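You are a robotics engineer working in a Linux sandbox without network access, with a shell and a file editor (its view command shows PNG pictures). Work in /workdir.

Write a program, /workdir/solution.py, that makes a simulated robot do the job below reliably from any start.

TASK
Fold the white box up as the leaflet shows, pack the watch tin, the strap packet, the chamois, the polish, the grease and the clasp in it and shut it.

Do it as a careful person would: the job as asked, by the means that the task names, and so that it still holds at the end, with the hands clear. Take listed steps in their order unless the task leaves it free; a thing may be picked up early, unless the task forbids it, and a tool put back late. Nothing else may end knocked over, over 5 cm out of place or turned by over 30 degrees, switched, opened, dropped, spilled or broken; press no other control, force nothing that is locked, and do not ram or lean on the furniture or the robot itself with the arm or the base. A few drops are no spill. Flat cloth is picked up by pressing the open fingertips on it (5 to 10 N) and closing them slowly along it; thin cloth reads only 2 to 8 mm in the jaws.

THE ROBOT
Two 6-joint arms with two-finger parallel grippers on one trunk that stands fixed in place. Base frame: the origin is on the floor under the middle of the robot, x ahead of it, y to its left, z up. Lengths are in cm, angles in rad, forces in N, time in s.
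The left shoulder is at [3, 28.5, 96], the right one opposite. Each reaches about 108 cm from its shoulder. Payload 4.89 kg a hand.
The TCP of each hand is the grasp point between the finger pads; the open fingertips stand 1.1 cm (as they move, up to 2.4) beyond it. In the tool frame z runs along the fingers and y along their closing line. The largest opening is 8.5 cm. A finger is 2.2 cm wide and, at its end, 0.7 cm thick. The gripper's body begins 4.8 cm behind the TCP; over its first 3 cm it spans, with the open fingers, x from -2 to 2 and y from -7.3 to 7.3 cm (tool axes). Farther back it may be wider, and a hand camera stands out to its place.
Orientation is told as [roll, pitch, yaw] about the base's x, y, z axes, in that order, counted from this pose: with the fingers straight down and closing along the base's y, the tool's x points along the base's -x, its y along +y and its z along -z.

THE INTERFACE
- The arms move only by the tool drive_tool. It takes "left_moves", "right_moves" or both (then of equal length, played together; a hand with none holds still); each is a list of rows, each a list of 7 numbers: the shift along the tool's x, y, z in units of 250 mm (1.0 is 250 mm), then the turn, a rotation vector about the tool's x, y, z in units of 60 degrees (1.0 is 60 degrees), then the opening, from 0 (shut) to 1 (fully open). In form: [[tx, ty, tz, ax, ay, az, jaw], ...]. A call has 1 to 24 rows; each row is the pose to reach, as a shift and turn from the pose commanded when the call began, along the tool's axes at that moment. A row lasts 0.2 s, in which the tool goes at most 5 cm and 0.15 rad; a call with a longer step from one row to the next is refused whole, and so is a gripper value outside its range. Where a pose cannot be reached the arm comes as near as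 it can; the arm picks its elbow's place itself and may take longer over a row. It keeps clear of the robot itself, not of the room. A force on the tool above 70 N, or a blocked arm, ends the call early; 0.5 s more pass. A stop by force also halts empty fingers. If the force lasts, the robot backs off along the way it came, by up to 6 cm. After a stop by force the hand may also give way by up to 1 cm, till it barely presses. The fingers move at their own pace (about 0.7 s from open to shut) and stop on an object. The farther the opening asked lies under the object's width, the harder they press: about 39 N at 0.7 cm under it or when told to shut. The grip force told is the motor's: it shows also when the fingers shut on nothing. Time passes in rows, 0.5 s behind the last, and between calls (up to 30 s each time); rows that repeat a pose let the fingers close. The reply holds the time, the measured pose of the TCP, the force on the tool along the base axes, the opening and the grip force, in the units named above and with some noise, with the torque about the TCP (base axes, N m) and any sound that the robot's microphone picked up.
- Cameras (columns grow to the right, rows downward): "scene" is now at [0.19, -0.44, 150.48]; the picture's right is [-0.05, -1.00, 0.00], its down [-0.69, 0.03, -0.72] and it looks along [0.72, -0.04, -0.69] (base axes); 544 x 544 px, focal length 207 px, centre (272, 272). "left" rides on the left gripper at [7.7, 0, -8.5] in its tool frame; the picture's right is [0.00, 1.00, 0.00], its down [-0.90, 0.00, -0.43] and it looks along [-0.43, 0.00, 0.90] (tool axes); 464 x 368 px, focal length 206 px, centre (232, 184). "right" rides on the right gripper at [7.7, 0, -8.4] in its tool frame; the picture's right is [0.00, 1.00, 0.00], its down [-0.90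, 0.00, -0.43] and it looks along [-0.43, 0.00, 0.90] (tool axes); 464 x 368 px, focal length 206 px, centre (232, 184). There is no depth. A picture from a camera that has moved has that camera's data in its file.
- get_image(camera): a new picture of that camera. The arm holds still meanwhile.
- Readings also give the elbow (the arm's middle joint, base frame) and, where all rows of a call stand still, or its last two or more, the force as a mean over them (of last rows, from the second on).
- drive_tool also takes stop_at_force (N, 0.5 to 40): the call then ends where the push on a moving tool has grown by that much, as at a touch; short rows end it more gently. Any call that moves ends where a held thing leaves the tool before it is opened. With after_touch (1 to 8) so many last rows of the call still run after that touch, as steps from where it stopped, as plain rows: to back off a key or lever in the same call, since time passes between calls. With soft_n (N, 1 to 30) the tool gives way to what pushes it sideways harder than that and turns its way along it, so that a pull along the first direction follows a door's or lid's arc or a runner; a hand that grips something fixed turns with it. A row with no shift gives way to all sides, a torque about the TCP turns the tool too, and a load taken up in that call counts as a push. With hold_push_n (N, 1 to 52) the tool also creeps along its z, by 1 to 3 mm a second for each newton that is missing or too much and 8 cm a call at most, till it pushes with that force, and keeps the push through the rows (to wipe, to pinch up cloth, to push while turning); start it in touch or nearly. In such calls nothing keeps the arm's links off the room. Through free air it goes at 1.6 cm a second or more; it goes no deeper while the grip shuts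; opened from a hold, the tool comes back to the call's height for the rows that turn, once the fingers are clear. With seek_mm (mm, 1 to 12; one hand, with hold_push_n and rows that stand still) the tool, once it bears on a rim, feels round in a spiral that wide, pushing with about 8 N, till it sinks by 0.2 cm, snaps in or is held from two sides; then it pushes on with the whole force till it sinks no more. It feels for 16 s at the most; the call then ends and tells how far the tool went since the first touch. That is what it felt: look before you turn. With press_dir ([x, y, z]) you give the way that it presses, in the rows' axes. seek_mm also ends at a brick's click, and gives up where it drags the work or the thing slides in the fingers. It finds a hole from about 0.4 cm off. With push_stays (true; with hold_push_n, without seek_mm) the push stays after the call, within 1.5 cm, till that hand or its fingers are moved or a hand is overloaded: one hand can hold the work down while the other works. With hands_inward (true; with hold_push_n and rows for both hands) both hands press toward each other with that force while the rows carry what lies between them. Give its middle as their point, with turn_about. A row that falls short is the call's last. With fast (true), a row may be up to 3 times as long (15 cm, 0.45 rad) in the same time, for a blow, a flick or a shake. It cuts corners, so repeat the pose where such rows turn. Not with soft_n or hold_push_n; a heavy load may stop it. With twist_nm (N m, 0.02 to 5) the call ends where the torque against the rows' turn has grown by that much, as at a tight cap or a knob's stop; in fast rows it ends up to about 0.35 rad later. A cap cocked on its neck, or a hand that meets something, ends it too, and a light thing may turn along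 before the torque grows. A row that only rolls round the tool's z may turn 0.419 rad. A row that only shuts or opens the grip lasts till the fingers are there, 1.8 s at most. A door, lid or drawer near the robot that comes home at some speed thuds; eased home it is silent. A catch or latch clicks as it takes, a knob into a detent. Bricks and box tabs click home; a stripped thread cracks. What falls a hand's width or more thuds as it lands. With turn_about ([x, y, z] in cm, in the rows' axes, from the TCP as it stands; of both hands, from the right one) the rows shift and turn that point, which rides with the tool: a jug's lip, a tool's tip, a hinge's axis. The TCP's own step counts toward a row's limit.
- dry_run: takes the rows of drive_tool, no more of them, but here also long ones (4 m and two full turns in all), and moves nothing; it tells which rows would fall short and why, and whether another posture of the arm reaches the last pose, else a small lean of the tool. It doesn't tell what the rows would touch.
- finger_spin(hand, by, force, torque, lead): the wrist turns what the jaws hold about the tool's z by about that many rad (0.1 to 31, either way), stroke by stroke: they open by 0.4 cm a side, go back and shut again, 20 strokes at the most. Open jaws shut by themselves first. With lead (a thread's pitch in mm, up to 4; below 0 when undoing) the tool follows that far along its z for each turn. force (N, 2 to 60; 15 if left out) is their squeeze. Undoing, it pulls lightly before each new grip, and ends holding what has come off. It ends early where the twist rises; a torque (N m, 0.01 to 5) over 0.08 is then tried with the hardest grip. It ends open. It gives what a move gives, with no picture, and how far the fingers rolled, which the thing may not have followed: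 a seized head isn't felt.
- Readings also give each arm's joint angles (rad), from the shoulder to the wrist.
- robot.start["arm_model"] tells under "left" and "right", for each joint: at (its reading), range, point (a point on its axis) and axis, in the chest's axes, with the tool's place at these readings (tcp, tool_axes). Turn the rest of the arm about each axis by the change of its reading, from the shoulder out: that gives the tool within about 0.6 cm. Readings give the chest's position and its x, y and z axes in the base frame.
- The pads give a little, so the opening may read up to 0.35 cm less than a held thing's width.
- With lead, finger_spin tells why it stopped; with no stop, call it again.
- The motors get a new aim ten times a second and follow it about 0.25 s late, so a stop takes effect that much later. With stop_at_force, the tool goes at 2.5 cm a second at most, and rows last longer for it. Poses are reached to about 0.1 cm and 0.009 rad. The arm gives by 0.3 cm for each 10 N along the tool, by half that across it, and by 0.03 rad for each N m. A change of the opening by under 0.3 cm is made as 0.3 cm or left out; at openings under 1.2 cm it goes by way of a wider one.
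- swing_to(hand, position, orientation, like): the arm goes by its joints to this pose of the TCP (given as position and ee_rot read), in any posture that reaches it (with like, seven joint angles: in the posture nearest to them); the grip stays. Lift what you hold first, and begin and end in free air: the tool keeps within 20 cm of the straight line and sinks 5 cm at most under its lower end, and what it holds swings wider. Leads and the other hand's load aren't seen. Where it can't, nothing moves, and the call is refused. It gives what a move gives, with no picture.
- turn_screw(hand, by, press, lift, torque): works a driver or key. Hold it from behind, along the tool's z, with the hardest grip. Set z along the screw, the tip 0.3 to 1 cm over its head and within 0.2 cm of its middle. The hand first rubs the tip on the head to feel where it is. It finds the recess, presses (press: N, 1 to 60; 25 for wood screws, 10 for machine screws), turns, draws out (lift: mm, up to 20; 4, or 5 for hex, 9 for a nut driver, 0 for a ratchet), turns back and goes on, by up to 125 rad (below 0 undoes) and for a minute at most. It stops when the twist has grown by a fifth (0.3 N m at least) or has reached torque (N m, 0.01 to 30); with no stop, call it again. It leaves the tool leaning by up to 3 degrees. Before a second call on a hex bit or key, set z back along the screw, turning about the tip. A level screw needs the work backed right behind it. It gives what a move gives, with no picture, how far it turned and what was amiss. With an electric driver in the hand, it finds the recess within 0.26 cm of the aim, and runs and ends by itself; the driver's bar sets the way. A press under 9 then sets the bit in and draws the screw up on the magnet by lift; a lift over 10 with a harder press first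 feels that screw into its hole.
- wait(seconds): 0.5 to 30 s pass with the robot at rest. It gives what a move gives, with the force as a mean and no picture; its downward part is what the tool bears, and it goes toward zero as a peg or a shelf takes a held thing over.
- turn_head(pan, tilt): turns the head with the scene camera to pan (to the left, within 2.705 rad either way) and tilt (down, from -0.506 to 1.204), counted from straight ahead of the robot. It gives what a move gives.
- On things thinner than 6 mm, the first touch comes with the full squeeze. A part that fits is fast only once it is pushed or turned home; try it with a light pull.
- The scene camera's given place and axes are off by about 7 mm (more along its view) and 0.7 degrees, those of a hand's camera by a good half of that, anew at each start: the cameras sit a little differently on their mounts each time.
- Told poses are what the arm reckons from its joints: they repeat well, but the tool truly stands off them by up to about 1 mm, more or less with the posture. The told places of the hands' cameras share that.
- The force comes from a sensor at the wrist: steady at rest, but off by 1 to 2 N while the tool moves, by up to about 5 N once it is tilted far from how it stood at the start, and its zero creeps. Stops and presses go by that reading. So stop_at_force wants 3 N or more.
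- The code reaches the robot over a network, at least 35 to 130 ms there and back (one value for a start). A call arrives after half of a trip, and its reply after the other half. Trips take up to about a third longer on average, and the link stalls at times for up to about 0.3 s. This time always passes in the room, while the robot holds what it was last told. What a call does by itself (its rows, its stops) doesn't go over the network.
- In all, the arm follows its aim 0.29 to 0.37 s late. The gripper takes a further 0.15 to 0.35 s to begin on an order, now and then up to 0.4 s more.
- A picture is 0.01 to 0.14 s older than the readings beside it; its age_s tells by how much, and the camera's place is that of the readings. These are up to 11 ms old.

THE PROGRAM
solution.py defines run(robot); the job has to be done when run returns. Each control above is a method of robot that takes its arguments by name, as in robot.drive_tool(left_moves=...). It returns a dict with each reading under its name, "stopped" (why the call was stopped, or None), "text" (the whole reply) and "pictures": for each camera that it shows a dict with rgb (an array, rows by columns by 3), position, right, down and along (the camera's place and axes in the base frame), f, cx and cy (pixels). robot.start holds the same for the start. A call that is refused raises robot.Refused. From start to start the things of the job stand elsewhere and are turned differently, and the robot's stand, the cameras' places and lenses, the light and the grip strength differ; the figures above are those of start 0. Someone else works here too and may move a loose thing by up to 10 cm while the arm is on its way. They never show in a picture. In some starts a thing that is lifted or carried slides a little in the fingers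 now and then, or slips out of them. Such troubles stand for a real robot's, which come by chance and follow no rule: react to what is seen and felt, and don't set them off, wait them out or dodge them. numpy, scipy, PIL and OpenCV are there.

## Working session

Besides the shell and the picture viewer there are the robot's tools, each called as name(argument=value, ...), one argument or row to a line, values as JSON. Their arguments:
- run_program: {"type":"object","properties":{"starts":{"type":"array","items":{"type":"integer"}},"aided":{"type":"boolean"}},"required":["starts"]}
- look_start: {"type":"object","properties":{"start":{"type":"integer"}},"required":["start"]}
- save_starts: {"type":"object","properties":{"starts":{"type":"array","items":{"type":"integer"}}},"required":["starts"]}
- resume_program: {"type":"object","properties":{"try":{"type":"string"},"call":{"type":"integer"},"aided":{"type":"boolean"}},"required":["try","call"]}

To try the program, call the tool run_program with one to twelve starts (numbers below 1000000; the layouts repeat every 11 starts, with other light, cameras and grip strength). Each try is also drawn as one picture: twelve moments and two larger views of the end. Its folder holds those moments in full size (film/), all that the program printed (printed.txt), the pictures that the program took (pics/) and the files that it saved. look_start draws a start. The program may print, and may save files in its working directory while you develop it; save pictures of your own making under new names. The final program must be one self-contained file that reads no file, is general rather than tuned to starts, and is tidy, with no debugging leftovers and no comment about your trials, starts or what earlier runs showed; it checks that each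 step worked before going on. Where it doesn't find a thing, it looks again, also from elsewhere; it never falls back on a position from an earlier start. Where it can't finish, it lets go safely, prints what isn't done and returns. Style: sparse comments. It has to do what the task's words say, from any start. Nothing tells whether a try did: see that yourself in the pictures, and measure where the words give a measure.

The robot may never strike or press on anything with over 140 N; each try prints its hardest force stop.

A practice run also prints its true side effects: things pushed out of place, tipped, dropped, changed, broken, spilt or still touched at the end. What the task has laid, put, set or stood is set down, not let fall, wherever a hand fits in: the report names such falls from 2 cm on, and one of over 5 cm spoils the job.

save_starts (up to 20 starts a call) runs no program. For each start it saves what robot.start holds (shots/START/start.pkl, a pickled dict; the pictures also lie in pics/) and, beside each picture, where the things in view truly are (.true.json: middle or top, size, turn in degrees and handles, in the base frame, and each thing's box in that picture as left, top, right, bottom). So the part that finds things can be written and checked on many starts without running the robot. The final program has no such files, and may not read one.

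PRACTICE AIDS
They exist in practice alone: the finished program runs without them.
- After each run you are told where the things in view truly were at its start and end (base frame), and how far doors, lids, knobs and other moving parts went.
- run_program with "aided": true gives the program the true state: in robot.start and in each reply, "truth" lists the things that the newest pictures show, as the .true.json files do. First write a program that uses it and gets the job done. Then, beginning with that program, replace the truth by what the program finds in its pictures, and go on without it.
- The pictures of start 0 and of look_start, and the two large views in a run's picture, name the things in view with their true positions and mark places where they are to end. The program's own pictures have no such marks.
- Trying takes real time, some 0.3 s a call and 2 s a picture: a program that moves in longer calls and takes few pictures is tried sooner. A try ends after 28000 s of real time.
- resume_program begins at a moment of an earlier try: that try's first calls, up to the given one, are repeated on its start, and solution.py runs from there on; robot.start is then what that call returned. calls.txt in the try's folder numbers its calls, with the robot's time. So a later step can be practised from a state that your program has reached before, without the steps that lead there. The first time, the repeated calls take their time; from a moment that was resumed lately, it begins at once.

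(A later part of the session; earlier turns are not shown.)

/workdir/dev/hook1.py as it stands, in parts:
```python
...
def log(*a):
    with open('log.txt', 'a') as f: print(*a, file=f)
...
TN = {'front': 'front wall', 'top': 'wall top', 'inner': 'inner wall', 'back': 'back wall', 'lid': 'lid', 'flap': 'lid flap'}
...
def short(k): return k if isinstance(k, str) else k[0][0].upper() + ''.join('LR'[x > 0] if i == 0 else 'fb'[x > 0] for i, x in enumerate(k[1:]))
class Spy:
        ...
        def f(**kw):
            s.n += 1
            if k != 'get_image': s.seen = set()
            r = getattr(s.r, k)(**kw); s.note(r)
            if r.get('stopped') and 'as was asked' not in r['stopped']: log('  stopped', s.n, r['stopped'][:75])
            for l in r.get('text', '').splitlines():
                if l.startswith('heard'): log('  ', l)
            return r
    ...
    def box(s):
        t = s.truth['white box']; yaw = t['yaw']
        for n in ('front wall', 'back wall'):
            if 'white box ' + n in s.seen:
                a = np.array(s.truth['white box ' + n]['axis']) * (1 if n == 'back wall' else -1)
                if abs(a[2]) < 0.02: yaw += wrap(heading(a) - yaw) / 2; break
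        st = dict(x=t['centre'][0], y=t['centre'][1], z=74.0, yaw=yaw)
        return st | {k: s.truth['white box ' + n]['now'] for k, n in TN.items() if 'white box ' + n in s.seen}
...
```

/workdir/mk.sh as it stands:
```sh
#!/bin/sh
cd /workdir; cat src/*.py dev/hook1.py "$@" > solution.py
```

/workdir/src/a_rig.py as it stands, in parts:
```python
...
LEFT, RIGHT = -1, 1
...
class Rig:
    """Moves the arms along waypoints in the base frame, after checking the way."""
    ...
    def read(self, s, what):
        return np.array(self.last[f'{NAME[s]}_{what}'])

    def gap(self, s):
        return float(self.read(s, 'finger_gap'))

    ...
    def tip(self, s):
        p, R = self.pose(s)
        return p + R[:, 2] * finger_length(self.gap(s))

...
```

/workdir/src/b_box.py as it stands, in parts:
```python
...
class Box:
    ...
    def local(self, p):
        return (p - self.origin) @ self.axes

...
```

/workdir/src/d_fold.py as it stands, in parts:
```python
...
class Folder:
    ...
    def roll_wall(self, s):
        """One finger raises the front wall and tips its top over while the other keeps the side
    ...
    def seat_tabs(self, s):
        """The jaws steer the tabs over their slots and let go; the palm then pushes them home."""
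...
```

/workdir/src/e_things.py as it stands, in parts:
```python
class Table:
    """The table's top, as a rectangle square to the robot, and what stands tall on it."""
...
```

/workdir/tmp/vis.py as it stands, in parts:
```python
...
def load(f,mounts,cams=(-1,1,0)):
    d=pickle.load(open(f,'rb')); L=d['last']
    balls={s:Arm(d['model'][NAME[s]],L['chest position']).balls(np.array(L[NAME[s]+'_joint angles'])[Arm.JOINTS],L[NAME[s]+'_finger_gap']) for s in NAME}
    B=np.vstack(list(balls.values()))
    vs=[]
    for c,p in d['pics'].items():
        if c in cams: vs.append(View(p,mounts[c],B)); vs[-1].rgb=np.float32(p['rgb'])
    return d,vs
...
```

run_program(
  starts=[114,202,203,204,205,206,207,208,209,210],
  aided=true,
)

```text
start 114: the program ran to its end; ended at 732 s after 388 calls; force stops 0; side effects: none; picture: runs/055_start114/film.png
truly, at the start (base frame, cm): white box middle [80.7, -9.0, 74.1], turned -11.0 degrees; watch tin middle [93.6, -30.7, 75.1], turned 118.0 degrees; white box inside top [80.7, -8.9, 74.3], turned -11.0 degrees; strap packet middle [76.3, -36.2, 74.9], turned 7.0 degrees; chamois middle [92.9, 36.3, 74.8], turned -180.0 degrees; polish middle [91.5, -42.2, 74.9], turned 163.0 degrees; grease middle [70.0, 37.4, 74.9], turned -24.0 degrees; clasp middle [66.6, 12.9, 74.8], turned -37.0 degrees; white box left front ear middle [66.2, -17.7, 74.1], turned to -0.0 degrees (shut 90.0, open 0.0); white box left lid wing middle [73.5, 14.7, 74.1], turned to 0.0 degrees (shut 90.0, open 0.0); white box inner wall middle [77.5, -25.2, 74.1], turned to -0.0 degrees (shut 90.0, open 0.0); white box left side middle [68.3, -6.6, 74.1], turned to 0.0 degrees (shut 90.0, open 0.0); white box wall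 top middle [78.0, -22.6, 74.1], turned to -0.0 degrees (shut 90.0, open 0.0); white box front wall middle [78.5, -19.9, 74.1], turned to -0.0 degrees (shut 90.0, open 0.0); white box left back ear middle [70.5, 4.2, 74.1], turned to 0.0 degrees (shut 90.0, open 0.0); white box lid flap middle [86.7, 22.1, 74.1], turned to 0.0 degrees (shut 90.0, open 0.0)
truly, at the end (base frame, cm): white box right lid wing middle [70.5, -9.5, 76.9], turned to 92.7 degrees (shut 90.0, open 0.0); white box right side middle [70.1, -10.1, 76.6], turned to 89.8 degrees (shut 90.0, open 0.0); white box left lid wing middle [70.7, 9.7, 76.9], turned to 93.0 degrees (shut 90.0, open 0.0); white box left side middle [70.2, 10.2, 76.6], turned to 91.5 degrees (shut 90.0, open 0.0); white box lid middle [70.9, 0.1, 78.7], turned to 93.9 degrees (shut 90.0, open 0.0); white box back wall middle [78.9, 0.0, 76.6], turned to 87.5 degrees (shut 90.0, open 0.0); white box wall top middle [61.8, 0.2, 78.9], turned to 94.8 degrees (shut 90.0, open 0.0); white box inner wall middle [62.2, 0.2, 76.5], turned to 84.3 degrees (shut 90.0, open 0.0); white box front wall middle [61.5, 0.2, 76.6], turned to 89.4 degrees (shut 90.0, open 0.0)
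truly, parts that move: white box left front ear turns from 90 (shut) to 0 (open) degrees: -0 at the start, -48.9 to 156 on the way, 89.6 at the end; white box left lid wing turns from 90 (shut) to 0 (open) degrees: 0 at the start, 0 to 172 on the way, 93 at the end; white box inner wall turns from 90 (shut) to 0 (open) degrees: -0 at the start, -0 to 110.4 on the way, 84.3 at the end; white box left side turns from 90 (shut) to 0 (open) degrees: 0 at the start, 0 to 153.6 on the way, 91.5 at the end; white box wall top turns from 90 (shut) to 0 (open) degrees: -0 at the start, -0 to 94.9 on the way, 94.8 at the end; white box front wall turns from 90 (shut) to 0 (open) degrees: -0 at the start, -0 to 90.5 on the way, 89.4 at the end; white box left back ear turns from 90 (shut) to 0 (open) degrees: 0 at the start, -48.8 to 168.1 on the way, 89.5 at the end; white box lid flap turns from 90 (shut) to 0 (open) degrees: 0 at the start, 0 to 119 on the way, 85.7 at the end
Trying to pack the clasp: stopped in row 5 (left hand): the held thing left the tool; the commanded pose is now the measured one.
The box is folded, packed and shut.

start 202: the program ran to its end; ended at 778 s after 403 calls; force stops 0; side effects: none; picture: runs/055_start202/film.png
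truly, at the start (base frame, cm): white box middle [80.7, -9.0, 74.1], turned -11.0 degrees; watch tin middle [93.6, -30.6, 75.1], turned 118.0 degrees; white box inside top [80.7, -8.8, 74.3], turned -11.0 degrees; strap packet middle [76.3, -36.2, 74.9], turned 7.0 degrees; chamois middle [92.9, 36.4, 74.8], turned -180.0 degrees; polish middle [91.5, -42.2, 74.9], turned 163.0 degrees; grease middle [70.0, 37.4, 74.9], turned -24.0 degrees; clasp middle [66.6, 12.9, 74.8], turned -37.0 degrees; white box left front ear middle [66.2, -17.6, 74.1], turned to -0.0 degrees (shut 90.0, open 0.0); white box inner wall middle [77.5, -25.2, 74.1], turned to -0.0 degrees (shut 90.0, open 0.0); white box left lid wing middle [73.5, 14.7, 74.1], turned to 0.0 degrees (shut 90.0, open 0.0); white box wall top middle [78.0, -22.6, 74.1], turned to -0.0 degrees (shut 90.0, open 0.0); white box left back ear middle [70.5, 4.2, 74.1], turned to 0.0 degrees (shut 90.0, open 0.0); white box front wall middle [78.6, -19.9, 74.1], turned to -0.0 degrees (shut 90.0, open 0.0); white box left side middle [68.3, -6.6, 74.1], turned to 0.0 degrees (shut 90.0, open 0.0); white box lid middle [84.8, 12.2, 74.1], turned to 0.0 degrees (shut 90.0, open 0.0)
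truly, at the end (base frame, cm): white box right lid wing middle [69.9, -9.6, 77.0], turned to 92.8 degrees (shut 90.0, open 0.0); white box right side middle [69.5, -10.1, 76.6], turned to 89.8 degrees (shut 90.0, open 0.0); white box left lid wing middle [70.4, 9.6, 77.0], turned to 93.5 degrees (shut 90.0, open 0.0); white box left side middle [70.0, 10.1, 76.6], turned to 91.5 degrees (shut 90.0, open 0.0); white box lid middle [70.5, 0.0, 78.8], turned to 93.4 degrees (shut 90.0, open 0.0); white box back wall middle [78.5, -0.2, 76.6], turned to 87.4 degrees (shut 90.0, open 0.0); white box wall top middle [61.4, 0.3, 78.9], turned to 94.7 degrees (shut 90.0, open 0.0); white box lid flap middle [62.2, 0.3, 76.7], turned to 86.2 degrees (shut 90.0, open 0.0); white box inner wall middle [61.8, 0.3, 76.5], turned to 84.4 degrees (shut 90.0, open 0.0); white box front wall middle [61.1, 0.3, 76.6], turned to 89.4 degrees (shut 90.0, open 0.0)
truly, parts that move: white box left front ear turns from 90 (shut) to 0 (open) degrees: -0 at the start, -38.9 to 154 on the way, 89.6 at the end; white box inner wall turns from 90 (shut) to 0 (open) degrees: -0 at the start, -0 to 110.6 on the way, 84.4 at the end; white box left lid wing turns from 90 (shut) to 0 (open) degrees: 0 at the start, -0.3 to 172 on the way, 93.5 at the end; white box wall top turns from 90 (shut) to 0 (open) degrees: -0 at the start, -0 to 94.8 on the way, 94.7 at the end; white box left back ear turns from 90 (shut) to 0 (open) degrees: 0 at the start, -38.8 to 167.9 on the way, 89.5 at the end; white box front wall turns from 90 (shut) to 0 (open) degrees: -0 at the start, -0.1 to 90.5 on the way, 89.4 at the end; white box left side turns from 90 (shut) to 0 (open) degrees: 0 at the start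, 0 to 150.8 on the way, 91.5 at the end; white box lid turns from 90 (shut) to 0 (open) degrees: 0 at the start, -1.2 to 93.4 on the way, 93.4 at the end
Trying to pack the strap packet: stopped in row 18 (right hand): the held thing left the tool; the commanded pose is now the measured one.
The box is folded, packed and shut.

start 203: the program ran to its end; ended at 712 s after 356 calls; force stops 0; side effects: none; picture: runs/055_start203/film.png
truly, at the start (base frame, cm): white box middle [78.4, 0.1, 74.1], turned -14.0 degrees; watch tin middle [94.3, -27.8, 75.1], turned -13.0 degrees; white box inside top [78.5, 0.3, 74.3], turned -14.0 degrees; strap packet middle [79.2, -29.9, 74.9], turned 124.0 degrees; chamois middle [92.4, 44.6, 74.8], turned 43.0 degrees; polish middle [69.9, -30.1, 74.9], turned -115.0 degrees; grease middle [100.0, 31.4, 74.9], turned -34.0 degrees; clasp middle [67.0, 23.3, 74.8], turned 156.0 degrees; white box left front ear middle [63.5, -7.6, 74.1], turned to -0.0 degrees (shut 90.0, open 0.0); white box left lid wing middle [72.7, 24.3, 74.1], turned to 0.0 degrees (shut 90.0, open 0.0); white box inner wall middle [74.3, -15.8, 74.1], turned to -0.0 degrees (shut 90.0, open 0.0); white box left back ear middle [69.0, 13.9, 74.1], turned to 0.0 degrees (shut 90.0, open 0.0); white box wall top middle [75.0, -13.2, 74.1], turned to -0.0 degrees (shut 90.0, open 0.0); white box front wall middle [75.7, -10.6, 74.1], turned to -0.0 degrees (shut 90.0, open 0.0); white box left side middle [66.3, 3.3, 74.1], turned to 0.0 degrees (shut 90.0, open 0.0); white box lid middle [83.8, 21.1, 74.1], turned to 0.0 degrees (shut 90.0, open 0.0)
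truly, at the end (base frame, cm): white box middle [68.2, 0.0, 74.2], turned -90.0 degrees; watch tin middle [94.3, -27.8, 75.1], turned -13.0 degrees; white box inside top [68.3, 0.0, 74.3], turned -90.0 degrees; strap packet middle [79.2, -29.9, 74.9], turned 124.0 degrees; chamois middle [92.4, 44.6, 74.8], turned 43.0 degrees; polish middle [69.9, -30.1, 74.9], turned -115.0 degrees; grease middle [82.2, 41.0, 74.9], turned -28.0 degrees; clasp middle [69.6, 40.3, 74.8], turned 172.0 degrees; white box right side middle [68.2, -10.5, 76.5], turned to 81.3 degrees (shut 90.0, open 0.0); white box left side middle [68.2, 10.5, 76.5], turned to 81.5 degrees (shut 90.0, open 0.0); white box right front ear middle [59.6, -7.7, 77.0], turned to 84.6 degrees (shut 90.0, open 0.0); white box left front ear middle [59.6, 7.6, 77.0], turned to 84.1 degrees (shut 90.0, open 0.0); white box right back ear middle [76.6, -7.9, 76.9], turned to 88.8 degrees (shut 90.0, open 0.0); white box left back ear middle [76.5, 7.8, 76.9], turned to 89.0 degrees (shut 90.0, open 0.0); white box inner wall middle [58.9, 0.0, 79.3], turned to 69.5 degrees (shut 90.0, open 0.0); white box right lid wing middle [90.1, -11.6, 74.2], turned to 0.4 degrees (shut 90.0, open 0.0)
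truly, parts that move: white box left front ear turns from 90 (shut) to 0 (open) degrees: -0 at the start, -62.7 to 154.7 on the way, 84.1 at the end; white box left lid wing turns from 90 (shut) to 0 (open) degrees: 0 at the start, 0 to 0 on the way, 0 at the end; white box inner wall turns from 90 (shut) to 0 (open) degrees: -0 at the start, -0 to 118.7 on the way, 69.5 at the end; white box left back ear turns from 90 (shut) to 0 (open) degrees: 0 at the start, -62.6 to 169 on the way, 89 at the end; white box wall top turns from 90 (shut) to 0 (open) degrees: -0 at the start, -0 to 76.7 on the way, 41.4 at the end; white box front wall turns from 90 (shut) to 0 (open) degrees: -0 at the start, -0.2 to 90.5 on the way, 52 at the end; white box left side turns from 90 (shut) to 0 (open) degrees: 0 at the start, 0 to 157.3 on the way, 81.5 at the end; white box lid turns from 90 (shut) to 0 (open) degrees: 0 at the start, 0 to 0 on the way, -0 at the end
Trying to roll the front wall over and lock it: the front stands at 52 degrees.
Trying to roll the front wall over and lock it: the front stands at 52 degrees.
Trying to roll the front wall over and lock it: the front stands at 52 degrees.
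Trying to roll the front wall over and lock it: the front stands at 52 degrees.
Not done: roll the front wall over and lock it; raise the back wall and the lid; bend the flap; fold in the wings; pack the watch tin; pack the strap packet; pack the chamois; pack the polish; pack the grease; pack the clasp; shut the lid

start 204: the program ran to its end; ended at 723 s after 381 calls; force stops 0; side effects: none; picture: runs/055_start204/film.png
truly, at the start (base frame, cm): white box middle [79.2, -5.7, 74.1], turned -6.0 degrees; watch tin middle [74.2, -40.2, 75.1], turned -82.0 degrees; white box inside top [79.2, -5.5, 74.3], turned -6.0 degrees; strap packet middle [96.9, -36.1, 74.9], turned -95.0 degrees; chamois middle [81.0, 47.2, 74.8], turned 127.0 degrees; polish middle [73.4, -31.4, 74.9], turned 178.0 degrees; grease middle [87.7, 30.2, 74.9], turned 180.0 degrees; clasp middle [69.9, 29.9, 74.8], turned -81.0 degrees; white box lid flap middle [82.6, 25.9, 74.1], turned to 0.0 degrees (shut 90.0, open 0.0); white box left front ear middle [65.5, -15.5, 74.1], turned to -0.0 degrees (shut 90.0, open 0.0); white box left lid wing middle [70.0, 17.4, 74.1], turned to 0.0 degrees (shut 90.0, open 0.0); white box lid middle [81.5, 15.8, 74.1], turned to 0.0 degrees (shut 90.0, open 0.0); white box inner wall middle [77.4, -22.1, 74.1], turned to -0.0 degrees (shut 90.0, open 0.0); white box wall top middle [77.7, -19.4, 74.1], turned to -0.0 degrees (shut 90.0, open 0.0); white box front wall middle [78.0, -16.7, 74.1], turned to -0.0 degrees (shut 90.0, open 0.0); white box left side middle [66.7, -4.3, 74.1], turned to 0.0 degrees (shut 90.0, open 0.0)
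truly, at the end (base frame, cm): white box right lid wing middle [70.1, -9.4, 77.0], turned to 92.4 degrees (shut 90.0, open 0.0); white box left lid wing middle [70.3, 9.8, 77.0], turned to 93.6 degrees (shut 90.0, open 0.0); white box right side middle [69.7, -10.0, 76.6], turned to 89.4 degrees (shut 90.0, open 0.0); white box left side middle [69.9, 10.3, 76.6], turned to 91.5 degrees (shut 90.0, open 0.0); white box lid middle [70.5, 0.2, 78.8], turned to 93.3 degrees (shut 90.0, open 0.0); white box back wall middle [78.6, 0.1, 76.6], turned to 87.4 degrees (shut 90.0, open 0.0); white box wall top middle [61.4, 0.3, 78.9], turned to 91.9 degrees (shut 90.0, open 0.0); white box lid flap middle [62.3, 0.2, 76.8], turned to 86.3 degrees (shut 90.0, open 0.0); white box inner wall middle [61.8, 0.2, 76.6], turned to 87.3 degrees (shut 90.0, open 0.0); white box front wall middle [61.1, 0.3, 76.6], turned to 89.4 degrees (shut 90.0, open 0.0); leaflet middle [108.9, 1.9, 87.3], turned -87.0 degrees
truly, parts that move: white box lid flap turns from 90 (shut) to 0 (open) degrees: 0 at the start, 0 to 116.9 on the way, 86.3 at the end; white box left front ear turns from 90 (shut) to 0 (open) degrees: -0 at the start, -39.3 to 155.6 on the way, 89.6 at the end; white box left lid wing turns from 90 (shut) to 0 (open) degrees: 0 at the start, -0.4 to 172 on the way, 93.6 at the end; white box lid turns from 90 (shut) to 0 (open) degrees: 0 at the start, -1.2 to 93.3 on the way, 93.3 at the end; white box inner wall turns from 90 (shut) to 0 (open) degrees: -0 at the start, -0 to 110.9 on the way, 87.3 at the end; white box wall top turns from 90 (shut) to 0 (open) degrees: -0 at the start, -0 to 91.9 on the way, 91.9 at the end; white box front wall turns from 90 (shut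) to 0 (open) degrees: -0 at the start, -0.1 to 90.5 on the way, 89.4 at the end; white box left side turns from 90 (shut) to 0 (open) degrees: 0 at the start, 0 to 150.9 on the way, 91.5 at the end
The box is folded, packed and shut.

start 205: the program ran to its end; ended at 835 s after 442 calls; force stops 0; side effects: none; picture: runs/055_start205/film.png
truly, at the start (base frame, cm): white box middle [80.0, -16.5, 74.1], turned 20.0 degrees; watch tin middle [69.3, -40.9, 75.1], turned 115.0 degrees; white box inside top [79.9, -16.4, 74.3], turned 20.0 degrees; strap packet middle [89.1, -53.3, 74.9], turned 77.0 degrees; chamois middle [86.5, 20.1, 74.8], turned 157.0 degrees; polish middle [94.5, -39.4, 74.9], turned 37.0 degrees; grease middle [94.9, 4.8, 74.9], turned -38.0 degrees; clasp middle [84.6, 27.1, 74.8], turned -130.0 degrees; white box lid flap middle [69.3, 13.3, 74.1], turned to 0.0 degrees (shut 90.0, open 0.0); white box left lid wing middle [61.7, 0.2, 74.1], turned to 0.0 degrees (shut 90.0, open 0.0); white box lid middle [72.7, 3.8, 74.1], turned to 0.0 degrees (shut 90.0, open 0.0); white box left front ear middle [72.0, -31.4, 74.1], turned to -0.0 degrees (shut 90.0, open 0.0); white box left side middle [68.2, -20.8, 74.1], turned to 0.0 degrees (shut 90.0, open 0.0); white box left back ear middle [64.5, -10.4, 74.1], turned to 0.0 degrees (shut 90.0, open 0.0); white box right lid wing middle [83.5, 8.0, 74.1], turned to 0.0 degrees (shut 90.0, open 0.0); white box back wall middle [76.3, -6.1, 74.1], turned to -0.0 degrees (shut 90.0, open 0.0)
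truly, at the end (base frame, cm): white box right lid wing middle [70.0, -9.7, 76.9], turned to 92.3 degrees (shut 90.0, open 0.0); white box left lid wing middle [70.2, 9.5, 76.9], turned to 93.3 degrees (shut 90.0, open 0.0); white box right side middle [69.6, -10.2, 76.6], turned to 89.8 degrees (shut 90.0, open 0.0); white box left side middle [69.8, 10.0, 76.6], turned to 91.5 degrees (shut 90.0, open 0.0); white box lid middle [70.4, -0.1, 78.8], turned to 93.6 degrees (shut 90.0, open 0.0); white box back wall middle [78.4, -0.2, 76.6], turned to 87.4 degrees (shut 90.0, open 0.0); white box wall top middle [61.3, 0.0, 78.9], turned to 94.8 degrees (shut 90.0, open 0.0); white box lid flap middle [62.2, 0.0, 76.7], turned to 86.1 degrees (shut 90.0, open 0.0); white box inner wall middle [61.7, 0.0, 76.5], turned to 84.3 degrees (shut 90.0, open 0.0); white box front wall middle [61.0, 0.0, 76.6], turned to 89.4 degrees (shut 90.0, open 0.0)
truly, parts that move: white box lid flap turns from 90 (shut) to 0 (open) degrees: 0 at the start, 0 to 118.4 on the way, 86.1 at the end; white box left lid wing turns from 90 (shut) to 0 (open) degrees: 0 at the start, 0 to 172 on the way, 93.3 at the end; white box lid turns from 90 (shut) to 0 (open) degrees: 0 at the start, -1.3 to 93.6 on the way, 93.6 at the end; white box left front ear turns from 90 (shut) to 0 (open) degrees: -0 at the start, -36.3 to 155.6 on the way, 89.6 at the end; white box left side turns from 90 (shut) to 0 (open) degrees: 0 at the start, 0 to 150 on the way, 91.5 at the end; white box left back ear turns from 90 (shut) to 0 (open) degrees: 0 at the start, -36.3 to 167.2 on the way, 89.5 at the end; white box right lid wing turns from 90 (shut) to 0 (open) degrees: 0 at the start, -0.7 to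 172 on the way, 92.3 at the end; white box back wall turns from 90 (shut) to 0 (open) degrees: -0 at the start, -0.2 to 90.1 on the way, 87.4 at the end
Trying to set the chamois aside: the jaws missed the chamois.
Trying to set the grease aside: stopped in row 8 (left hand): the held thing left the tool; the commanded pose is now the measured one.
Trying to pack the polish: stopped in row 14 (right hand): the held thing left the tool; the commanded pose is now the measured one.
The box is folded, packed and shut.

start 206: the program ran to its end; ended at 811 s after 403 calls; force stops 0; side effects: none; picture: runs/055_start206/film.png
truly, at the start (base frame, cm): white box middle [82.5, 1.3, 74.1], turned -4.0 degrees; watch tin middle [97.3, -32.3, 75.1], turned -63.0 degrees; white box inside top [82.5, 1.4, 74.3], turned -4.0 degrees; strap packet middle [72.4, -22.6, 74.9], turned 122.0 degrees; chamois middle [91.1, 51.3, 74.8], turned 62.0 degrees; polish middle [66.3, -37.6, 74.9], turned 45.0 degrees; grease middle [82.1, 40.0, 74.9], turned -2.0 degrees; clasp middle [72.7, 37.4, 74.8], turned -96.0 degrees; white box left front ear middle [69.1, -9.0, 74.1], turned to -0.0 degrees (shut 90.0, open 0.0); white box inner wall middle [81.3, -15.2, 74.1], turned to -0.0 degrees (shut 90.0, open 0.0); white box wall top middle [81.5, -12.5, 74.1], turned to -0.0 degrees (shut 90.0, open 0.0); white box front wall middle [81.7, -9.8, 74.1], turned to -0.0 degrees (shut 90.0, open 0.0); white box left side middle [70.0, 2.2, 74.1], turned to 0.0 degrees (shut 90.0, open 0.0); white box right front ear middle [94.2, -10.9, 74.1], turned to -0.0 degrees (shut 90.0, open 0.0)
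truly, at the end (base frame, cm): white box left lid wing middle [70.6, 9.8, 77.0], turned to 93.7 degrees (shut 90.0, open 0.0); white box right lid wing middle [70.2, -9.4, 77.0], turned to 92.9 degrees (shut 90.0, open 0.0); white box right side middle [69.8, -10.0, 76.6], turned to 89.3 degrees (shut 90.0, open 0.0); white box left side middle [70.2, 10.3, 76.6], turned to 91.5 degrees (shut 90.0, open 0.0); white box lid middle [70.7, 0.2, 78.9], turned to 93.1 degrees (shut 90.0, open 0.0); white box back wall middle [78.8, 0.0, 76.6], turned to 87.4 degrees (shut 90.0, open 0.0); white box wall top middle [61.6, 0.3, 79.0], turned to 88.0 degrees (shut 90.0, open 0.0); white box lid flap middle [62.5, 0.3, 76.8], turned to 86.6 degrees (shut 90.0, open 0.0); white box inner wall middle [62.0, 0.3, 76.6], turned to 91.1 degrees (shut 90.0, open 0.0); white box front wall middle [61.3, 0.3, 76.6], turned to 89.4 degrees (shut 90.0, open 0.0); leaflet middle [109.8, 14.8, 87.3], turned -93.0 degrees
truly, parts that move: white box left front ear turns from 90 (shut) to 0 (open) degrees: -0 at the start, -44.4 to 157.8 on the way, 89.6 at the end; white box inner wall turns from 90 (shut) to 0 (open) degrees: -0 at the start, -0 to 110.5 on the way, 91.1 at the end; white box wall top turns from 90 (shut) to 0 (open) degrees: -0 at the start, -0 to 89.6 on the way, 88 at the end; white box front wall turns from 90 (shut) to 0 (open) degrees: -0 at the start, -0 to 90.5 on the way, 89.4 at the end; white box left side turns from 90 (shut) to 0 (open) degrees: 0 at the start, 0 to 152.4 on the way, 91.5 at the end; white box right front ear turns from 90 (shut) to 0 (open) degrees: -0 at the start, -51.7 to 155.8 on the way, 89.6 at the end; white box left lid wing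 turns from 90 (shut) to 0 (open) degrees: 0 at the start, -0.4 to 172 on the way, 93.7 at the end; white box left back ear turns from 90 (shut) to 0 (open) degrees: 0 at the start, -44.4 to 167.9 on the way, 89.5 at the end
The box is folded, packed and shut.

start 207: the program ran to its end; ended at 843 s after 421 calls; force stops 0; side effects: none; picture: runs/055_start207/film.png
truly, at the start (base frame, cm): white box middle [79.4, -11.5, 74.1], turned 161.0 degrees; watch tin middle [93.8, -41.9, 75.1], turned 161.0 degrees; white box inside top [79.4, -11.6, 74.3], turned 161.0 degrees; strap packet middle [78.9, -52.5, 74.9], turned 118.0 degrees; chamois middle [88.3, 31.0, 74.8], turned -20.0 degrees; polish middle [98.1, -49.2, 74.9], turned -106.0 degrees; grease middle [108.5, 15.1, 74.9], turned -146.0 degrees; clasp middle [69.7, 30.8, 74.8], turned -128.0 degrees; white box right front ear middle [71.3, 3.3, 74.1], turned to -0.0 degrees (shut 90.0, open 0.0); white box right side middle [67.6, -7.3, 74.1], turned to 0.0 degrees (shut 90.0, open 0.0); white box inner wall middle [84.8, 4.1, 74.1], turned to -0.0 degrees (shut 90.0, open 0.0); white box wall top middle [84.0, 1.6, 74.1], turned to -0.0 degrees (shut 90.0, open 0.0); white box front wall middle [83.1, -1.0, 74.1], turned to -0.0 degrees (shut 90.0, open 0.0); white box right back ear middle [64.0, -17.8, 74.1], turned to 0.0 degrees (shut 90.0, open 0.0); ink pad middle [33.5, -96.2, 76.8], turned -180.0 degrees; white box back wall middle [75.8, -21.9, 74.1], turned to -0.0 degrees (shut 90.0, open 0.0)
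truly, at the end (base frame, cm): white box left lid wing middle [73.2, 9.9, 77.0], turned to 92.8 degrees (shut 90.0, open 0.0); white box right lid wing middle [73.0, -9.3, 77.0], turned to 92.3 degrees (shut 90.0, open 0.0); white box left side middle [72.8, 10.4, 76.6], turned to 91.5 degrees (shut 90.0, open 0.0); white box right side middle [72.6, -9.8, 76.6], turned to 89.3 degrees (shut 90.0, open 0.0); white box lid middle [73.4, 0.3, 78.8], turned to 93.4 degrees (shut 90.0, open 0.0); white box back wall middle [81.5, 0.2, 76.6], turned to 87.4 degrees (shut 90.0, open 0.0); white box wall top middle [64.4, 0.4, 79.0], turned to 89.9 degrees (shut 90.0, open 0.0); white box inner wall middle [64.7, 0.4, 76.6], turned to 89.2 degrees (shut 90.0, open 0.0); white box front wall middle [64.0, 0.4, 76.6], turned to 89.4 degrees (shut 90.0, open 0.0); leaflet middle [116.1, -16.4, 87.3], turned -93.0 degrees
truly, parts that move: white box right front ear turns from 90 (shut) to 0 (open) degrees: -0 at the start, -48.1 to 154.3 on the way, 89.6 at the end; white box right side turns from 90 (shut) to 0 (open) degrees: 0 at the start, 0 to 153.4 on the way, 89.3 at the end; white box inner wall turns from 90 (shut) to 0 (open) degrees: -0 at the start, -0 to 110.8 on the way, 89.2 at the end; white box wall top turns from 90 (shut) to 0 (open) degrees: -0 at the start, -0 to 90 on the way, 89.9 at the end; white box front wall turns from 90 (shut) to 0 (open) degrees: -0 at the start, -0 to 90.5 on the way, 89.4 at the end; white box right back ear turns from 90 (shut) to 0 (open) degrees: 0 at the start, -48.1 to 168.1 on the way, 89.4 at the end; white box back wall turns from 90 (shut) to 0 (open) degrees: -0 at the start, -0.4 to 90.1 on the way, 87.4 at the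 end; white box lid turns from 90 (shut) to 0 (open) degrees: -0 at the start, -1.2 to 93.4 on the way, 93.4 at the end
Trying to set the strap packet aside: the jaws missed the strap packet.
The box is folded, packed and shut.

start 208: the program ran to its end; ended at 760 s after 366 calls; force stops 0; side effects: none; picture: runs/055_start208/film.png
truly, at the start (base frame, cm): white box middle [75.4, -19.4, 74.1], turned -17.0 degrees; watch tin middle [67.9, -44.4, 75.1], turned -146.0 degrees; white box inside top [75.4, -19.2, 74.3], turned -17.0 degrees; strap packet middle [72.5, -56.9, 74.9], turned -100.0 degrees; chamois middle [88.2, 30.7, 74.8], turned -138.0 degrees; polish middle [65.2, -55.4, 74.9], turned -154.0 degrees; grease middle [76.2, 19.5, 74.9], turned -161.0 degrees; clasp middle [64.4, 3.2, 74.8], turned 140.0 degrees; white box left lid wing middle [70.6, 4.9, 74.1], turned to 0.0 degrees (shut 90.0, open 0.0); white box left back ear middle [66.5, -5.3, 74.1], turned to 0.0 degrees (shut 90.0, open 0.0); white box lid middle [81.6, 1.3, 74.1], turned to 0.0 degrees (shut 90.0, open 0.0); white box lid flap middle [84.4, 11.0, 74.1], turned to 0.0 degrees (shut 90.0, open 0.0); white box back wall middle [78.6, -8.8, 74.1], turned to -0.0 degrees (shut 90.0, open 0.0); white box left front ear middle [60.2, -26.6, 74.1], turned to -0.0 degrees (shut 90.0, open 0.0); white box left side middle [63.4, -15.8, 74.1], turned to 0.0 degrees (shut 90.0, open 0.0); white box inner wall middle [70.7, -35.2, 74.1], turned to -0.0 degrees (shut 90.0, open 0.0)
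truly, at the end (base frame, cm): white box middle [63.6, -1.1, 74.2], turned -90.0 degrees; watch tin middle [80.5, -47.5, 75.1], turned -148.0 degrees; white box inside top [63.7, -1.1, 74.3], turned -90.0 degrees; strap packet middle [72.5, -56.9, 74.9], turned -100.0 degrees; chamois middle [88.2, 30.7, 74.8], turned -138.0 degrees; polish middle [65.2, -55.4, 74.9], turned -154.0 degrees; grease middle [76.5, 24.0, 74.9], turned -158.0 degrees; clasp middle [65.5, 24.5, 74.8], turned 159.0 degrees; white box right side middle [63.6, -11.7, 76.5], turned to 79.7 degrees (shut 90.0, open 0.0); white box left side middle [63.5, 9.5, 76.5], turned to 79.4 degrees (shut 90.0, open 0.0); white box right front ear middle [55.0, -8.8, 77.0], turned to 85.9 degrees (shut 90.0, open 0.0); white box right back ear middle [71.8, -9.0, 77.0], turned to 92.2 degrees (shut 90.0, open 0.0); white box left front ear middle [54.9, 6.6, 77.0], turned to 84.5 degrees (shut 90.0, open 0.0); white box left back ear middle [71.9, 6.9, 77.0], turned to 89.1 degrees (shut 90.0, open 0.0); white box inner wall middle [54.2, -1.1, 79.4], turned to 69.6 degrees (shut 90.0, open 0.0); white box wall top middle [51.9, -1.1, 78.3], turned to 39.4 degrees (shut 90.0, open 0.0)
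truly, parts that move: white box left lid wing turns from 90 (shut) to 0 (open) degrees: 0 at the start, 0 to 0 on the way, 0 at the end; white box left back ear turns from 90 (shut) to 0 (open) degrees: 0 at the start, -40.4 to 168.4 on the way, 89.1 at the end; white box lid turns from 90 (shut) to 0 (open) degrees: 0 at the start, 0 to 0.1 on the way, -0 at the end; white box lid flap turns from 90 (shut) to 0 (open) degrees: 0 at the start, 0 to 0 on the way, 0 at the end; white box back wall turns from 90 (shut) to 0 (open) degrees: -0 at the start, -0.1 to 0.2 on the way, -0.1 at the end; white box left front ear turns from 90 (shut) to 0 (open) degrees: -0 at the start, -40.4 to 154.6 on the way, 84.5 at the end; white box left side turns from 90 (shut) to 0 (open) degrees: 0 at the start, 0 to 151.2 on the way, 79.4 at the end; white box inner wall turns from 90 (shut) to 0 (open) degrees: -0 at the start, -0 to 119.1 on the way, 69.6 at the end
Trying to roll the front wall over and lock it: the front stands at 52 degrees.
Trying to roll the front wall over and lock it: the front stands at 52 degrees.
Trying to roll the front wall over and lock it: the front stands at 52 degrees.
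Trying to roll the front wall over and lock it: the front stands at 52 degrees.
Not done: roll the front wall over and lock it; raise the back wall and the lid; bend the flap; fold in the wings; pack the watch tin; pack the strap packet; pack the chamois; pack the polish; pack the grease; pack the clasp; shut the lid

start 209: the program ran to its end; ended at 713 s after 367 calls; force stops 0; side effects: none; picture: runs/055_start209/film.png
truly, at the start (base frame, cm): white box middle [75.9, -7.1, 74.1], turned -23.0 degrees; watch tin middle [98.0, -51.0, 75.1], turned 47.0 degrees; white box inside top [76.0, -6.9, 74.3], turned -23.0 degrees; strap packet middle [82.6, -52.8, 74.9], turned 75.0 degrees; chamois middle [81.9, 33.1, 74.8], turned 13.0 degrees; polish middle [77.0, -36.0, 74.9], turned -19.0 degrees; grease middle [93.8, 29.4, 74.9], turned 21.0 degrees; clasp middle [66.9, 22.6, 74.8], turned -130.0 degrees; white box left front ear middle [60.0, -12.6, 74.1], turned to -0.0 degrees (shut 90.0, open 0.0); white box inner wall middle [69.6, -22.3, 74.1], turned to -0.0 degrees (shut 90.0, open 0.0); white box wall top middle [70.6, -19.8, 74.1], turned to -0.0 degrees (shut 90.0, open 0.0); white box front wall middle [71.7, -17.3, 74.1], turned to -0.0 degrees (shut 90.0, open 0.0); white box left side middle [64.3, -2.2, 74.1], turned to 0.0 degrees (shut 90.0, open 0.0); white box right front ear middle [83.2, -22.3, 74.1], turned to -0.0 degrees (shut 90.0, open 0.0)
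truly, at the end (base frame, cm): white box right lid wing middle [70.3, -9.0, 76.9], turned to 91.7 degrees (shut 90.0, open 0.0); white box left lid wing middle [70.6, 10.2, 76.9], turned to 93.1 degrees (shut 90.0, open 0.0); white box right side middle [69.9, -9.5, 76.6], turned to 89.8 degrees (shut 90.0, open 0.0); white box left side middle [70.1, 10.7, 76.6], turned to 91.5 degrees (shut 90.0, open 0.0); white box lid middle [70.7, 0.6, 78.7], turned to 93.9 degrees (shut 90.0, open 0.0); white box back wall middle [78.8, 0.5, 76.6], turned to 87.5 degrees (shut 90.0, open 0.0); white box wall top middle [61.7, 0.7, 78.9], turned to 94.3 degrees (shut 90.0, open 0.0); white box inner wall middle [62.0, 0.7, 76.5], turned to 84.9 degrees (shut 90.0, open 0.0); white box front wall middle [61.3, 0.7, 76.6], turned to 89.4 degrees (shut 90.0, open 0.0); leaflet middle [108.5, -10.8, 87.3], turned -91.0 degrees
truly, parts that move: white box left front ear turns from 90 (shut) to 0 (open) degrees: -0 at the start, -72.6 to 157.1 on the way, 89.6 at the end; white box inner wall turns from 90 (shut) to 0 (open) degrees: -0 at the start, -0 to 110.4 on the way, 84.9 at the end; white box wall top turns from 90 (shut) to 0 (open) degrees: -0 at the start, -0 to 94.3 on the way, 94.3 at the end; white box front wall turns from 90 (shut) to 0 (open) degrees: -0 at the start, -0 to 90.5 on the way, 89.4 at the end; white box left side turns from 90 (shut) to 0 (open) degrees: 0 at the start, 0 to 160.3 on the way, 91.5 at the end; white box right front ear turns from 90 (shut) to 0 (open) degrees: -0 at the start, -65.6 to 158.2 on the way, 89.6 at the end; white box left lid wing turns from 90 (shut) to 0 (open) degrees: 0 at the start, -0.2 to 172 on the way, 93.1 at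 the end; white box left back ear turns from 90 (shut) to 0 (open) degrees: 0 at the start, -72.5 to 167.5 on the way, 89.5 at the end
The box is folded, packed and shut.

start 210: the program ran to its end; ended at 847 s after 413 calls; force stops 0; side effects: none; picture: runs/055_start210/film.png
truly, at the start (base frame, cm): white box middle [79.3, -3.1, 74.1], turned -17.0 degrees; watch tin middle [102.9, -35.8, 75.1], turned 122.0 degrees; white box inside top [79.4, -2.9, 74.3], turned -17.0 degrees; strap packet middle [63.5, -35.0, 74.9], turned -87.0 degrees; chamois middle [91.0, 44.4, 74.8], turned -1.0 degrees; polish middle [84.2, -29.7, 74.9], turned -79.0 degrees; grease middle [97.3, 32.4, 74.9], turned -74.0 degrees; clasp middle [81.0, 41.1, 74.8], turned 172.0 degrees; white box inner wall middle [74.5, -18.9, 74.1], turned to -0.0 degrees (shut 90.0, open 0.0); white box wall top middle [75.3, -16.3, 74.1], turned to -0.0 degrees (shut 90.0, open 0.0); white box front wall middle [76.1, -13.7, 74.1], turned to -0.0 degrees (shut 90.0, open 0.0); white box left front ear middle [64.1, -10.2, 74.1], turned to -0.0 degrees (shut 90.0, open 0.0); white box left lid wing middle [74.6, 21.2, 74.1], turned to 0.0 degrees (shut 90.0, open 0.0); white box left back ear middle [70.5, 11.1, 74.1], turned to 0.0 degrees (shut 90.0, open 0.0); white box right front ear middle [88.1, -17.5, 74.1], turned to -0.0 degrees (shut 90.0, open 0.0); white box left side middle [67.3, 0.5, 74.1], turned to 0.0 degrees (shut 90.0, open 0.0)
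truly, at the end (base frame, cm): white box left lid wing middle [70.8, 9.6, 77.0], turned to 92.5 degrees (shut 90.0, open 0.0); white box right lid wing middle [69.9, -9.6, 77.0], turned to 91.9 degrees (shut 90.0, open 0.0); white box left side middle [70.5, 10.1, 76.6], turned to 91.5 degrees (shut 90.0, open 0.0); white box right side middle [69.4, -10.1, 76.6], turned to 89.3 degrees (shut 90.0, open 0.0); white box lid middle [70.7, 0.0, 78.9], turned to 93.1 degrees (shut 90.0, open 0.0); white box back wall middle [78.7, -0.4, 76.6], turned to 87.4 degrees (shut 90.0, open 0.0); white box wall top middle [61.6, 0.5, 79.0], turned to 90.5 degrees (shut 90.0, open 0.0); white box lid flap middle [62.4, 0.4, 76.8], turned to 86.5 degrees (shut 90.0, open 0.0); white box inner wall middle [62.0, 0.4, 76.6], turned to 88.7 degrees (shut 90.0, open 0.0); white box front wall middle [61.3, 0.5, 76.6], turned to 89.4 degrees (shut 90.0, open 0.0)
truly, parts that move: white box inner wall turns from 90 (shut) to 0 (open) degrees: -0 at the start, -0 to 116.5 on the way, 88.7 at the end; white box wall top turns from 90 (shut) to 0 (open) degrees: -0 at the start, -0 to 90.5 on the way, 90.5 at the end; white box front wall turns from 90 (shut) to 0 (open) degrees: -0 at the start, -0.4 to 90.5 on the way, 89.4 at the end; white box left front ear turns from 90 (shut) to 0 (open) degrees: -0 at the start, -44.6 to 154.4 on the way, 89.6 at the end; white box left lid wing turns from 90 (shut) to 0 (open) degrees: 0 at the start, 0 to 172 on the way, 92.5 at the end; white box left back ear turns from 90 (shut) to 0 (open) degrees: 0 at the start, -44.6 to 170.9 on the way, 89.5 at the end; white box right front ear turns from 90 (shut) to 0 (open) degrees: -0 at the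 start, -42.8 to 154.5 on the way, 89.6 at the end; white box left side turns from 90 (shut) to 0 (open) degrees: 0 at the start, 0 to 152.5 on the way, 91.5 at the end
Trying to roll the front wall over and lock it: the front stands at 52 degrees.
The box is folded, packed and shut.
```

```bash
cd /workdir; for r in 203 208 210; do sed -n '/== roll/,/== raise/p' runs/055_start$r/log.txt | grep -v "left the tool\|touch" | cut -c1-150 | head -14; echo; done; for r in 114 202 204 205 206 207 209; do echo $r; sed -n '/== roll/,/== raise/p' runs/055_start$r/log.txt | grep "look" | sed -n 2p | cut -c1-150; done; sed -n 1,3p runs/055_start203/calls.txt | cut -c1-300; ls runs/055_start203
```

```text
== roll the front wall over and lock it call 143 t 268.4 cpu 15
 look 146 over_tray q 0.87 67.6 0.1 270.5 err [ 0.03 -0.04  0.05] 0.2 
 look 155 over_tray q 0.79 67.7 0.0 270.5 err [-0.03 -0.02  0.05] 0.2 SL=88/92
 look 194 over_tray q 0.85 67.6 -0.0 270.7 err [ 0.04 -0.19  0.05] -0.1 inner=57/66
  front q [0.52 0.85] clicks 0 err [ 0.04 -0.19  0.05] -0.1 inner=57/66
FAILED the front stands at 52 degrees ['close_front:1467', 'expect:1622', 'expect:1265']
== roll the front wall over and lock it call 196 t 379.1 cpu 16
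 look 199 over_tray q 0.86 67.6 -0.0 270.7 err [ 0.04 -0.21  0.05] -0.1 inner=57/66
 look 208 over_tray q 0.79 67.7 -0.1 270.7 err [ 0.08 -0.18  0.05] -0.1 inner=57/66 SL=88/92 ELf=84/89
 look 248 over_tray q 0.83 67.8 -0.0 270.1 err [ 0.02 -0.13  0.05] 0.1 inner=57/69
  front q [0.54 0.84] clicks 0 err [ 0.02 -0.13  0.05] 0.1 inner=57/69
FAILED the front stands at 52 degrees ['close_front:1467', 'expect:1622', 'expect:1265']
== roll the front wall over and lock it call 250 t 490.3 cpu 17
 look 253 over_tray q 0.86 67.7 0.0 270.2 err [-0.   -0.15  0.05] 0.2 inner=57/69

== roll the front wall over and lock it call 155 t 297.7 cpu 15
 look 158 over_tray q 0.85 62.9 0.1 270.0 err [-0.03  0.03  0.17] 0.0 
 look 167 over_tray q 0.75 63.0 0.1 270.0 err [0.01 0.02 0.17] -0.0 SL=88/92
 look 205 over_tray q 0.74 63.0 -0.2 270.6 err [-0.    0.03  0.17] 0.3 inner=57/65
  front q [0.5  0.75] clicks 0 err [-0.    0.03  0.17] 0.3 inner=57/65
FAILED the front stands at 52 degrees ['close_front:1467', 'expect:1622', 'expect:1265']
== roll the front wall over and lock it call 207 t 412.3 cpu 16
 look 210 over_tray q 0.77 63.0 -0.2 270.5 err [-0.02 -0.    0.17] 0.3 inner=57/65
 look 219 over_tray q 0.78 63.2 -0.2 270.6 err [ 0.04 -0.03  0.17] 0.3 inner=57/65 SL=88/92 ELf=84/89
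 look 257 over_tray q 0.82 63.2 -0.1 270.4 err [-0.02  0.04  0.17] 0.4 inner=57/69
  front q [0.52 0.82] clicks 0 err [-0.02  0.04  0.17] 0.4 inner=57/69
FAILED the front stands at 52 degrees ['close_front:1467', 'expect:1622', 'expect:1265']
== roll the front wall over and lock it call 259 t 529.0 cpu 17
 look 262 over_tray q 0.84 63.2 -0.0 270.3 err [-0.07  0.03  0.17] 0.3 inner=57/69

== roll the front wall over and lock it call 118 t 243.8 cpu 13
 look 121 over_tray q 0.89 62.5 -0.1 269.7 err [ 0.22 -0.01  0.16] -0.3 
 look 130 over_tray q 0.78 62.5 -0.2 269.7 err [ 0.22 -0.16  0.16] 0.0 SL=88/92
 look 170 over_tray q 0.87 62.5 -0.2 269.2 err [ 0.23 -0.04  0.16] 0.3 inner=57/66
  front q [0.48 0.86] clicks 0 err [ 0.23 -0.04  0.16] 0.3 inner=57/66
FAILED the front stands at 52 degrees ['close_front:1467', 'expect:1622', 'expect:1265']
== roll the front wall over and lock it call 172 t 364.4 cpu 14
 look 175 over_tray q 0.85 62.5 -0.2 269.2 err [ 0.21 -0.03  0.16] 0.2 inner=57/66
 look 184 over_tray q 0.80 62.6 -0.3 269.3 err [ 0.31 -0.09  0.16] 0.3 inner=57/66 SL=88/92 ELf=84/89
   heard: click, click
 look 222 over_tray q 0.85 62.6 0.0 269.0 err [ 0.2  -0.03  0.16] 0.1 ERf=84/90
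  front q [0.85 0.56] clicks 2 err [ 0.2  -0.03  0.16] 0.1 ERf=84/90
== raise the back wall and the lid call 222 t 478.6 cpu 15

114
 look 156 over_tray q 0.75 63.2 -0.1 270.0 err [0.05 0.18 0.06] 0.0 SL=88/92
202
 look 165 over_tray q 0.79 63.0 0.0 269.5 err [-0.03 -0.07  0.11] 0.3 SL=88/92
204
 look 156 over_tray q 0.69 63.1 -0.0 270.6 err [0.01 0.01 0.11] 0.3 SL=88/92
205
 look 200 over_tray q 0.77 63.6 -0.1 -90.1 err [ 0.04 -0.13  0.14] -0.1 SL=88/92
206
 look 170 over_tray q 0.78 63.1 -0.0 270.1 err [ 0.01 -0.1   0.15] 0.1 SL=88/92
207
 look 197 over_tray q 0.76 67.7 -0.1 269.9 err [-0.01 -0.1   0.06] -0.1 SL=88/92
209
 look 145 over_tray q 0.79 63.4 0.0 270.4 err [-0.02  0.1   0.04] 0.1 SL=88/92
1 1.7 s drive_tool
2 1.7 s get_image
3 1.8 s get_image
calls.txt
film
film.png
log.txt
meta.pkl
pics
printed.txt
solution.py
state_0.pkl
state_109.pkl
state_126.pkl
state_143.pkl
state_196.pkl
state_250.pkl
state_302.pkl
state_31.pkl
state_34.pkl
state_45.pkl
state_85.pkl
```

```bash
cd /workdir; sed -n 150,196p runs/055_start203/calls.txt | tr '\n' ';' | sed 's/drive_tool//g'; echo; cat > dev/emb.py <<'E'
import sys,pickle,glob,base64
sys.path.insert(0,'/workdir'); run,n=sys.argv[1],int(sys.argv[2])
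d=glob.glob(f'/workdir/runs/{run}*')[0]
meta=pickle.load(open(d+'/meta.pkl','rb')); m=[m for m in meta if m['n']>n][0]
sn=max(int(f.split('_')[-1][:-4]) for f in glob.glob(d+'/state_*.pkl') if int(f.split('_')[-1][:-4])<=n)
st=pickle.load(open(f'{d}/state_{sn}.pkl','rb'))
nxt=[x for x in meta if x['n']>m['n']][0]['box']
st['box']=m['box']|{k:nxt[k] for k in ('x','y','yaw')}
st['table']={k:v for k,v in st['table'].items() if k in('z','low','high','edge','obstacles')}; st['room']=None
print("ST=pickle.loads(__import__('base64').b64decode(%r))"%base64.b64encode(pickle.dumps(st)).decode())
print('''def restore(d):
    d.box.state |= ST['box']; d.lead = ST['lead']
    d.table = d.rig.table = Table.__new__(Table); vars(d.table).update(ST['table'])
    for s, (m, w) in ST['cams'].items(): d.cameras[s].mount[:] = m; d.cameras[s].wood = w
    for t, (p, yaw) in zip(d.things, ST['things']): t.p, t.yaw = p, yaw
''')
E
cat > dev/m_seat.py <<'E'
_drive = Rig.drive
def trace(d):
    def drive(self, rows, options):
        why = _drive(self, rows, options); s = RIGHT; T = d.spy.truth; b = d.box
        ang = ' '.join('%s=%.0f' % (short(k), T['white box ' + TN[k]]['now']) for k in ('front', 'top', 'inner', ('side', 1), ('ear', 1, -1), ('ear', -1, -1)) if 'white box ' + TN[k] in d.spy.seen)
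        log(d.spy.n, [f.name for f in traceback.extract_stack()[:-1] if f.name not in ('go', 'move')][-1], options.get('hold_push_n', ''), 'tip', b.local(self.tip(s)), 'gap', self.gap(s), 'g', self.read(s, 'grasp_force'), 'F', (self.read(s, 'contact_force') @ b.axes).round(0), ang, (b.local(np.array(T['white box']['centre']))[:2] if 'white box' in d.spy.seen else ''))
        return why
    Rig.drive = drive
def main(d):
    restore(d); trace(d)
    d.fold.roll_wall(RIGHT); d.fold.seat_tabs(RIGHT)
E
python3 dev/emb.py 055_start203 154 > tmp/st203.py; python3 dev/emb.py 055_start114 155 > tmp/st114.py; python3 dev/emb.py 055_start208 166 > tmp/st208.py;  ./mk.sh dev/d1.py tmp/st203.py dev/m_seat.py
```

```text
150 283.3 s ;151 287.6 s ;152 289.4 s ;153 291.4 s ;154 294.7 s ;155 294.8 s get_image;156 300.3 s ;157 301.7 s ;158 303.1 s ;159 307.0 s ;160 311.6 s ;161 314.1 s ;162 316.3 s ;163 318.7 s ;164 319.5 s ;165 320.8 s ;166 322.0 s ;167 324.1 s ;168 326.0 s ;169 328.8 s ;170 330.7 s ;171 332.7 s ;172 334.5 s ;173 336.4 s ;174 338.6 s ;175 340.4 s ;176 342.7 s ;177 344.5 s ;178 346.6 s ;179 348.4 s ;180 350.2 s ;181 352.3 s ;182 354.1 s ;183 356.5 s ;184 358.4 s ;185 360.6 s ;186 362.4 s ;187 364.3 s ;188 365.9 s ;189 367.0 s ;190 368.2 s ;191 369.1 s ;192 371.5 s ;193 375.6 s ;194 375.7 s get_image;195 376.8 s ;196 379.1 s ;
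```

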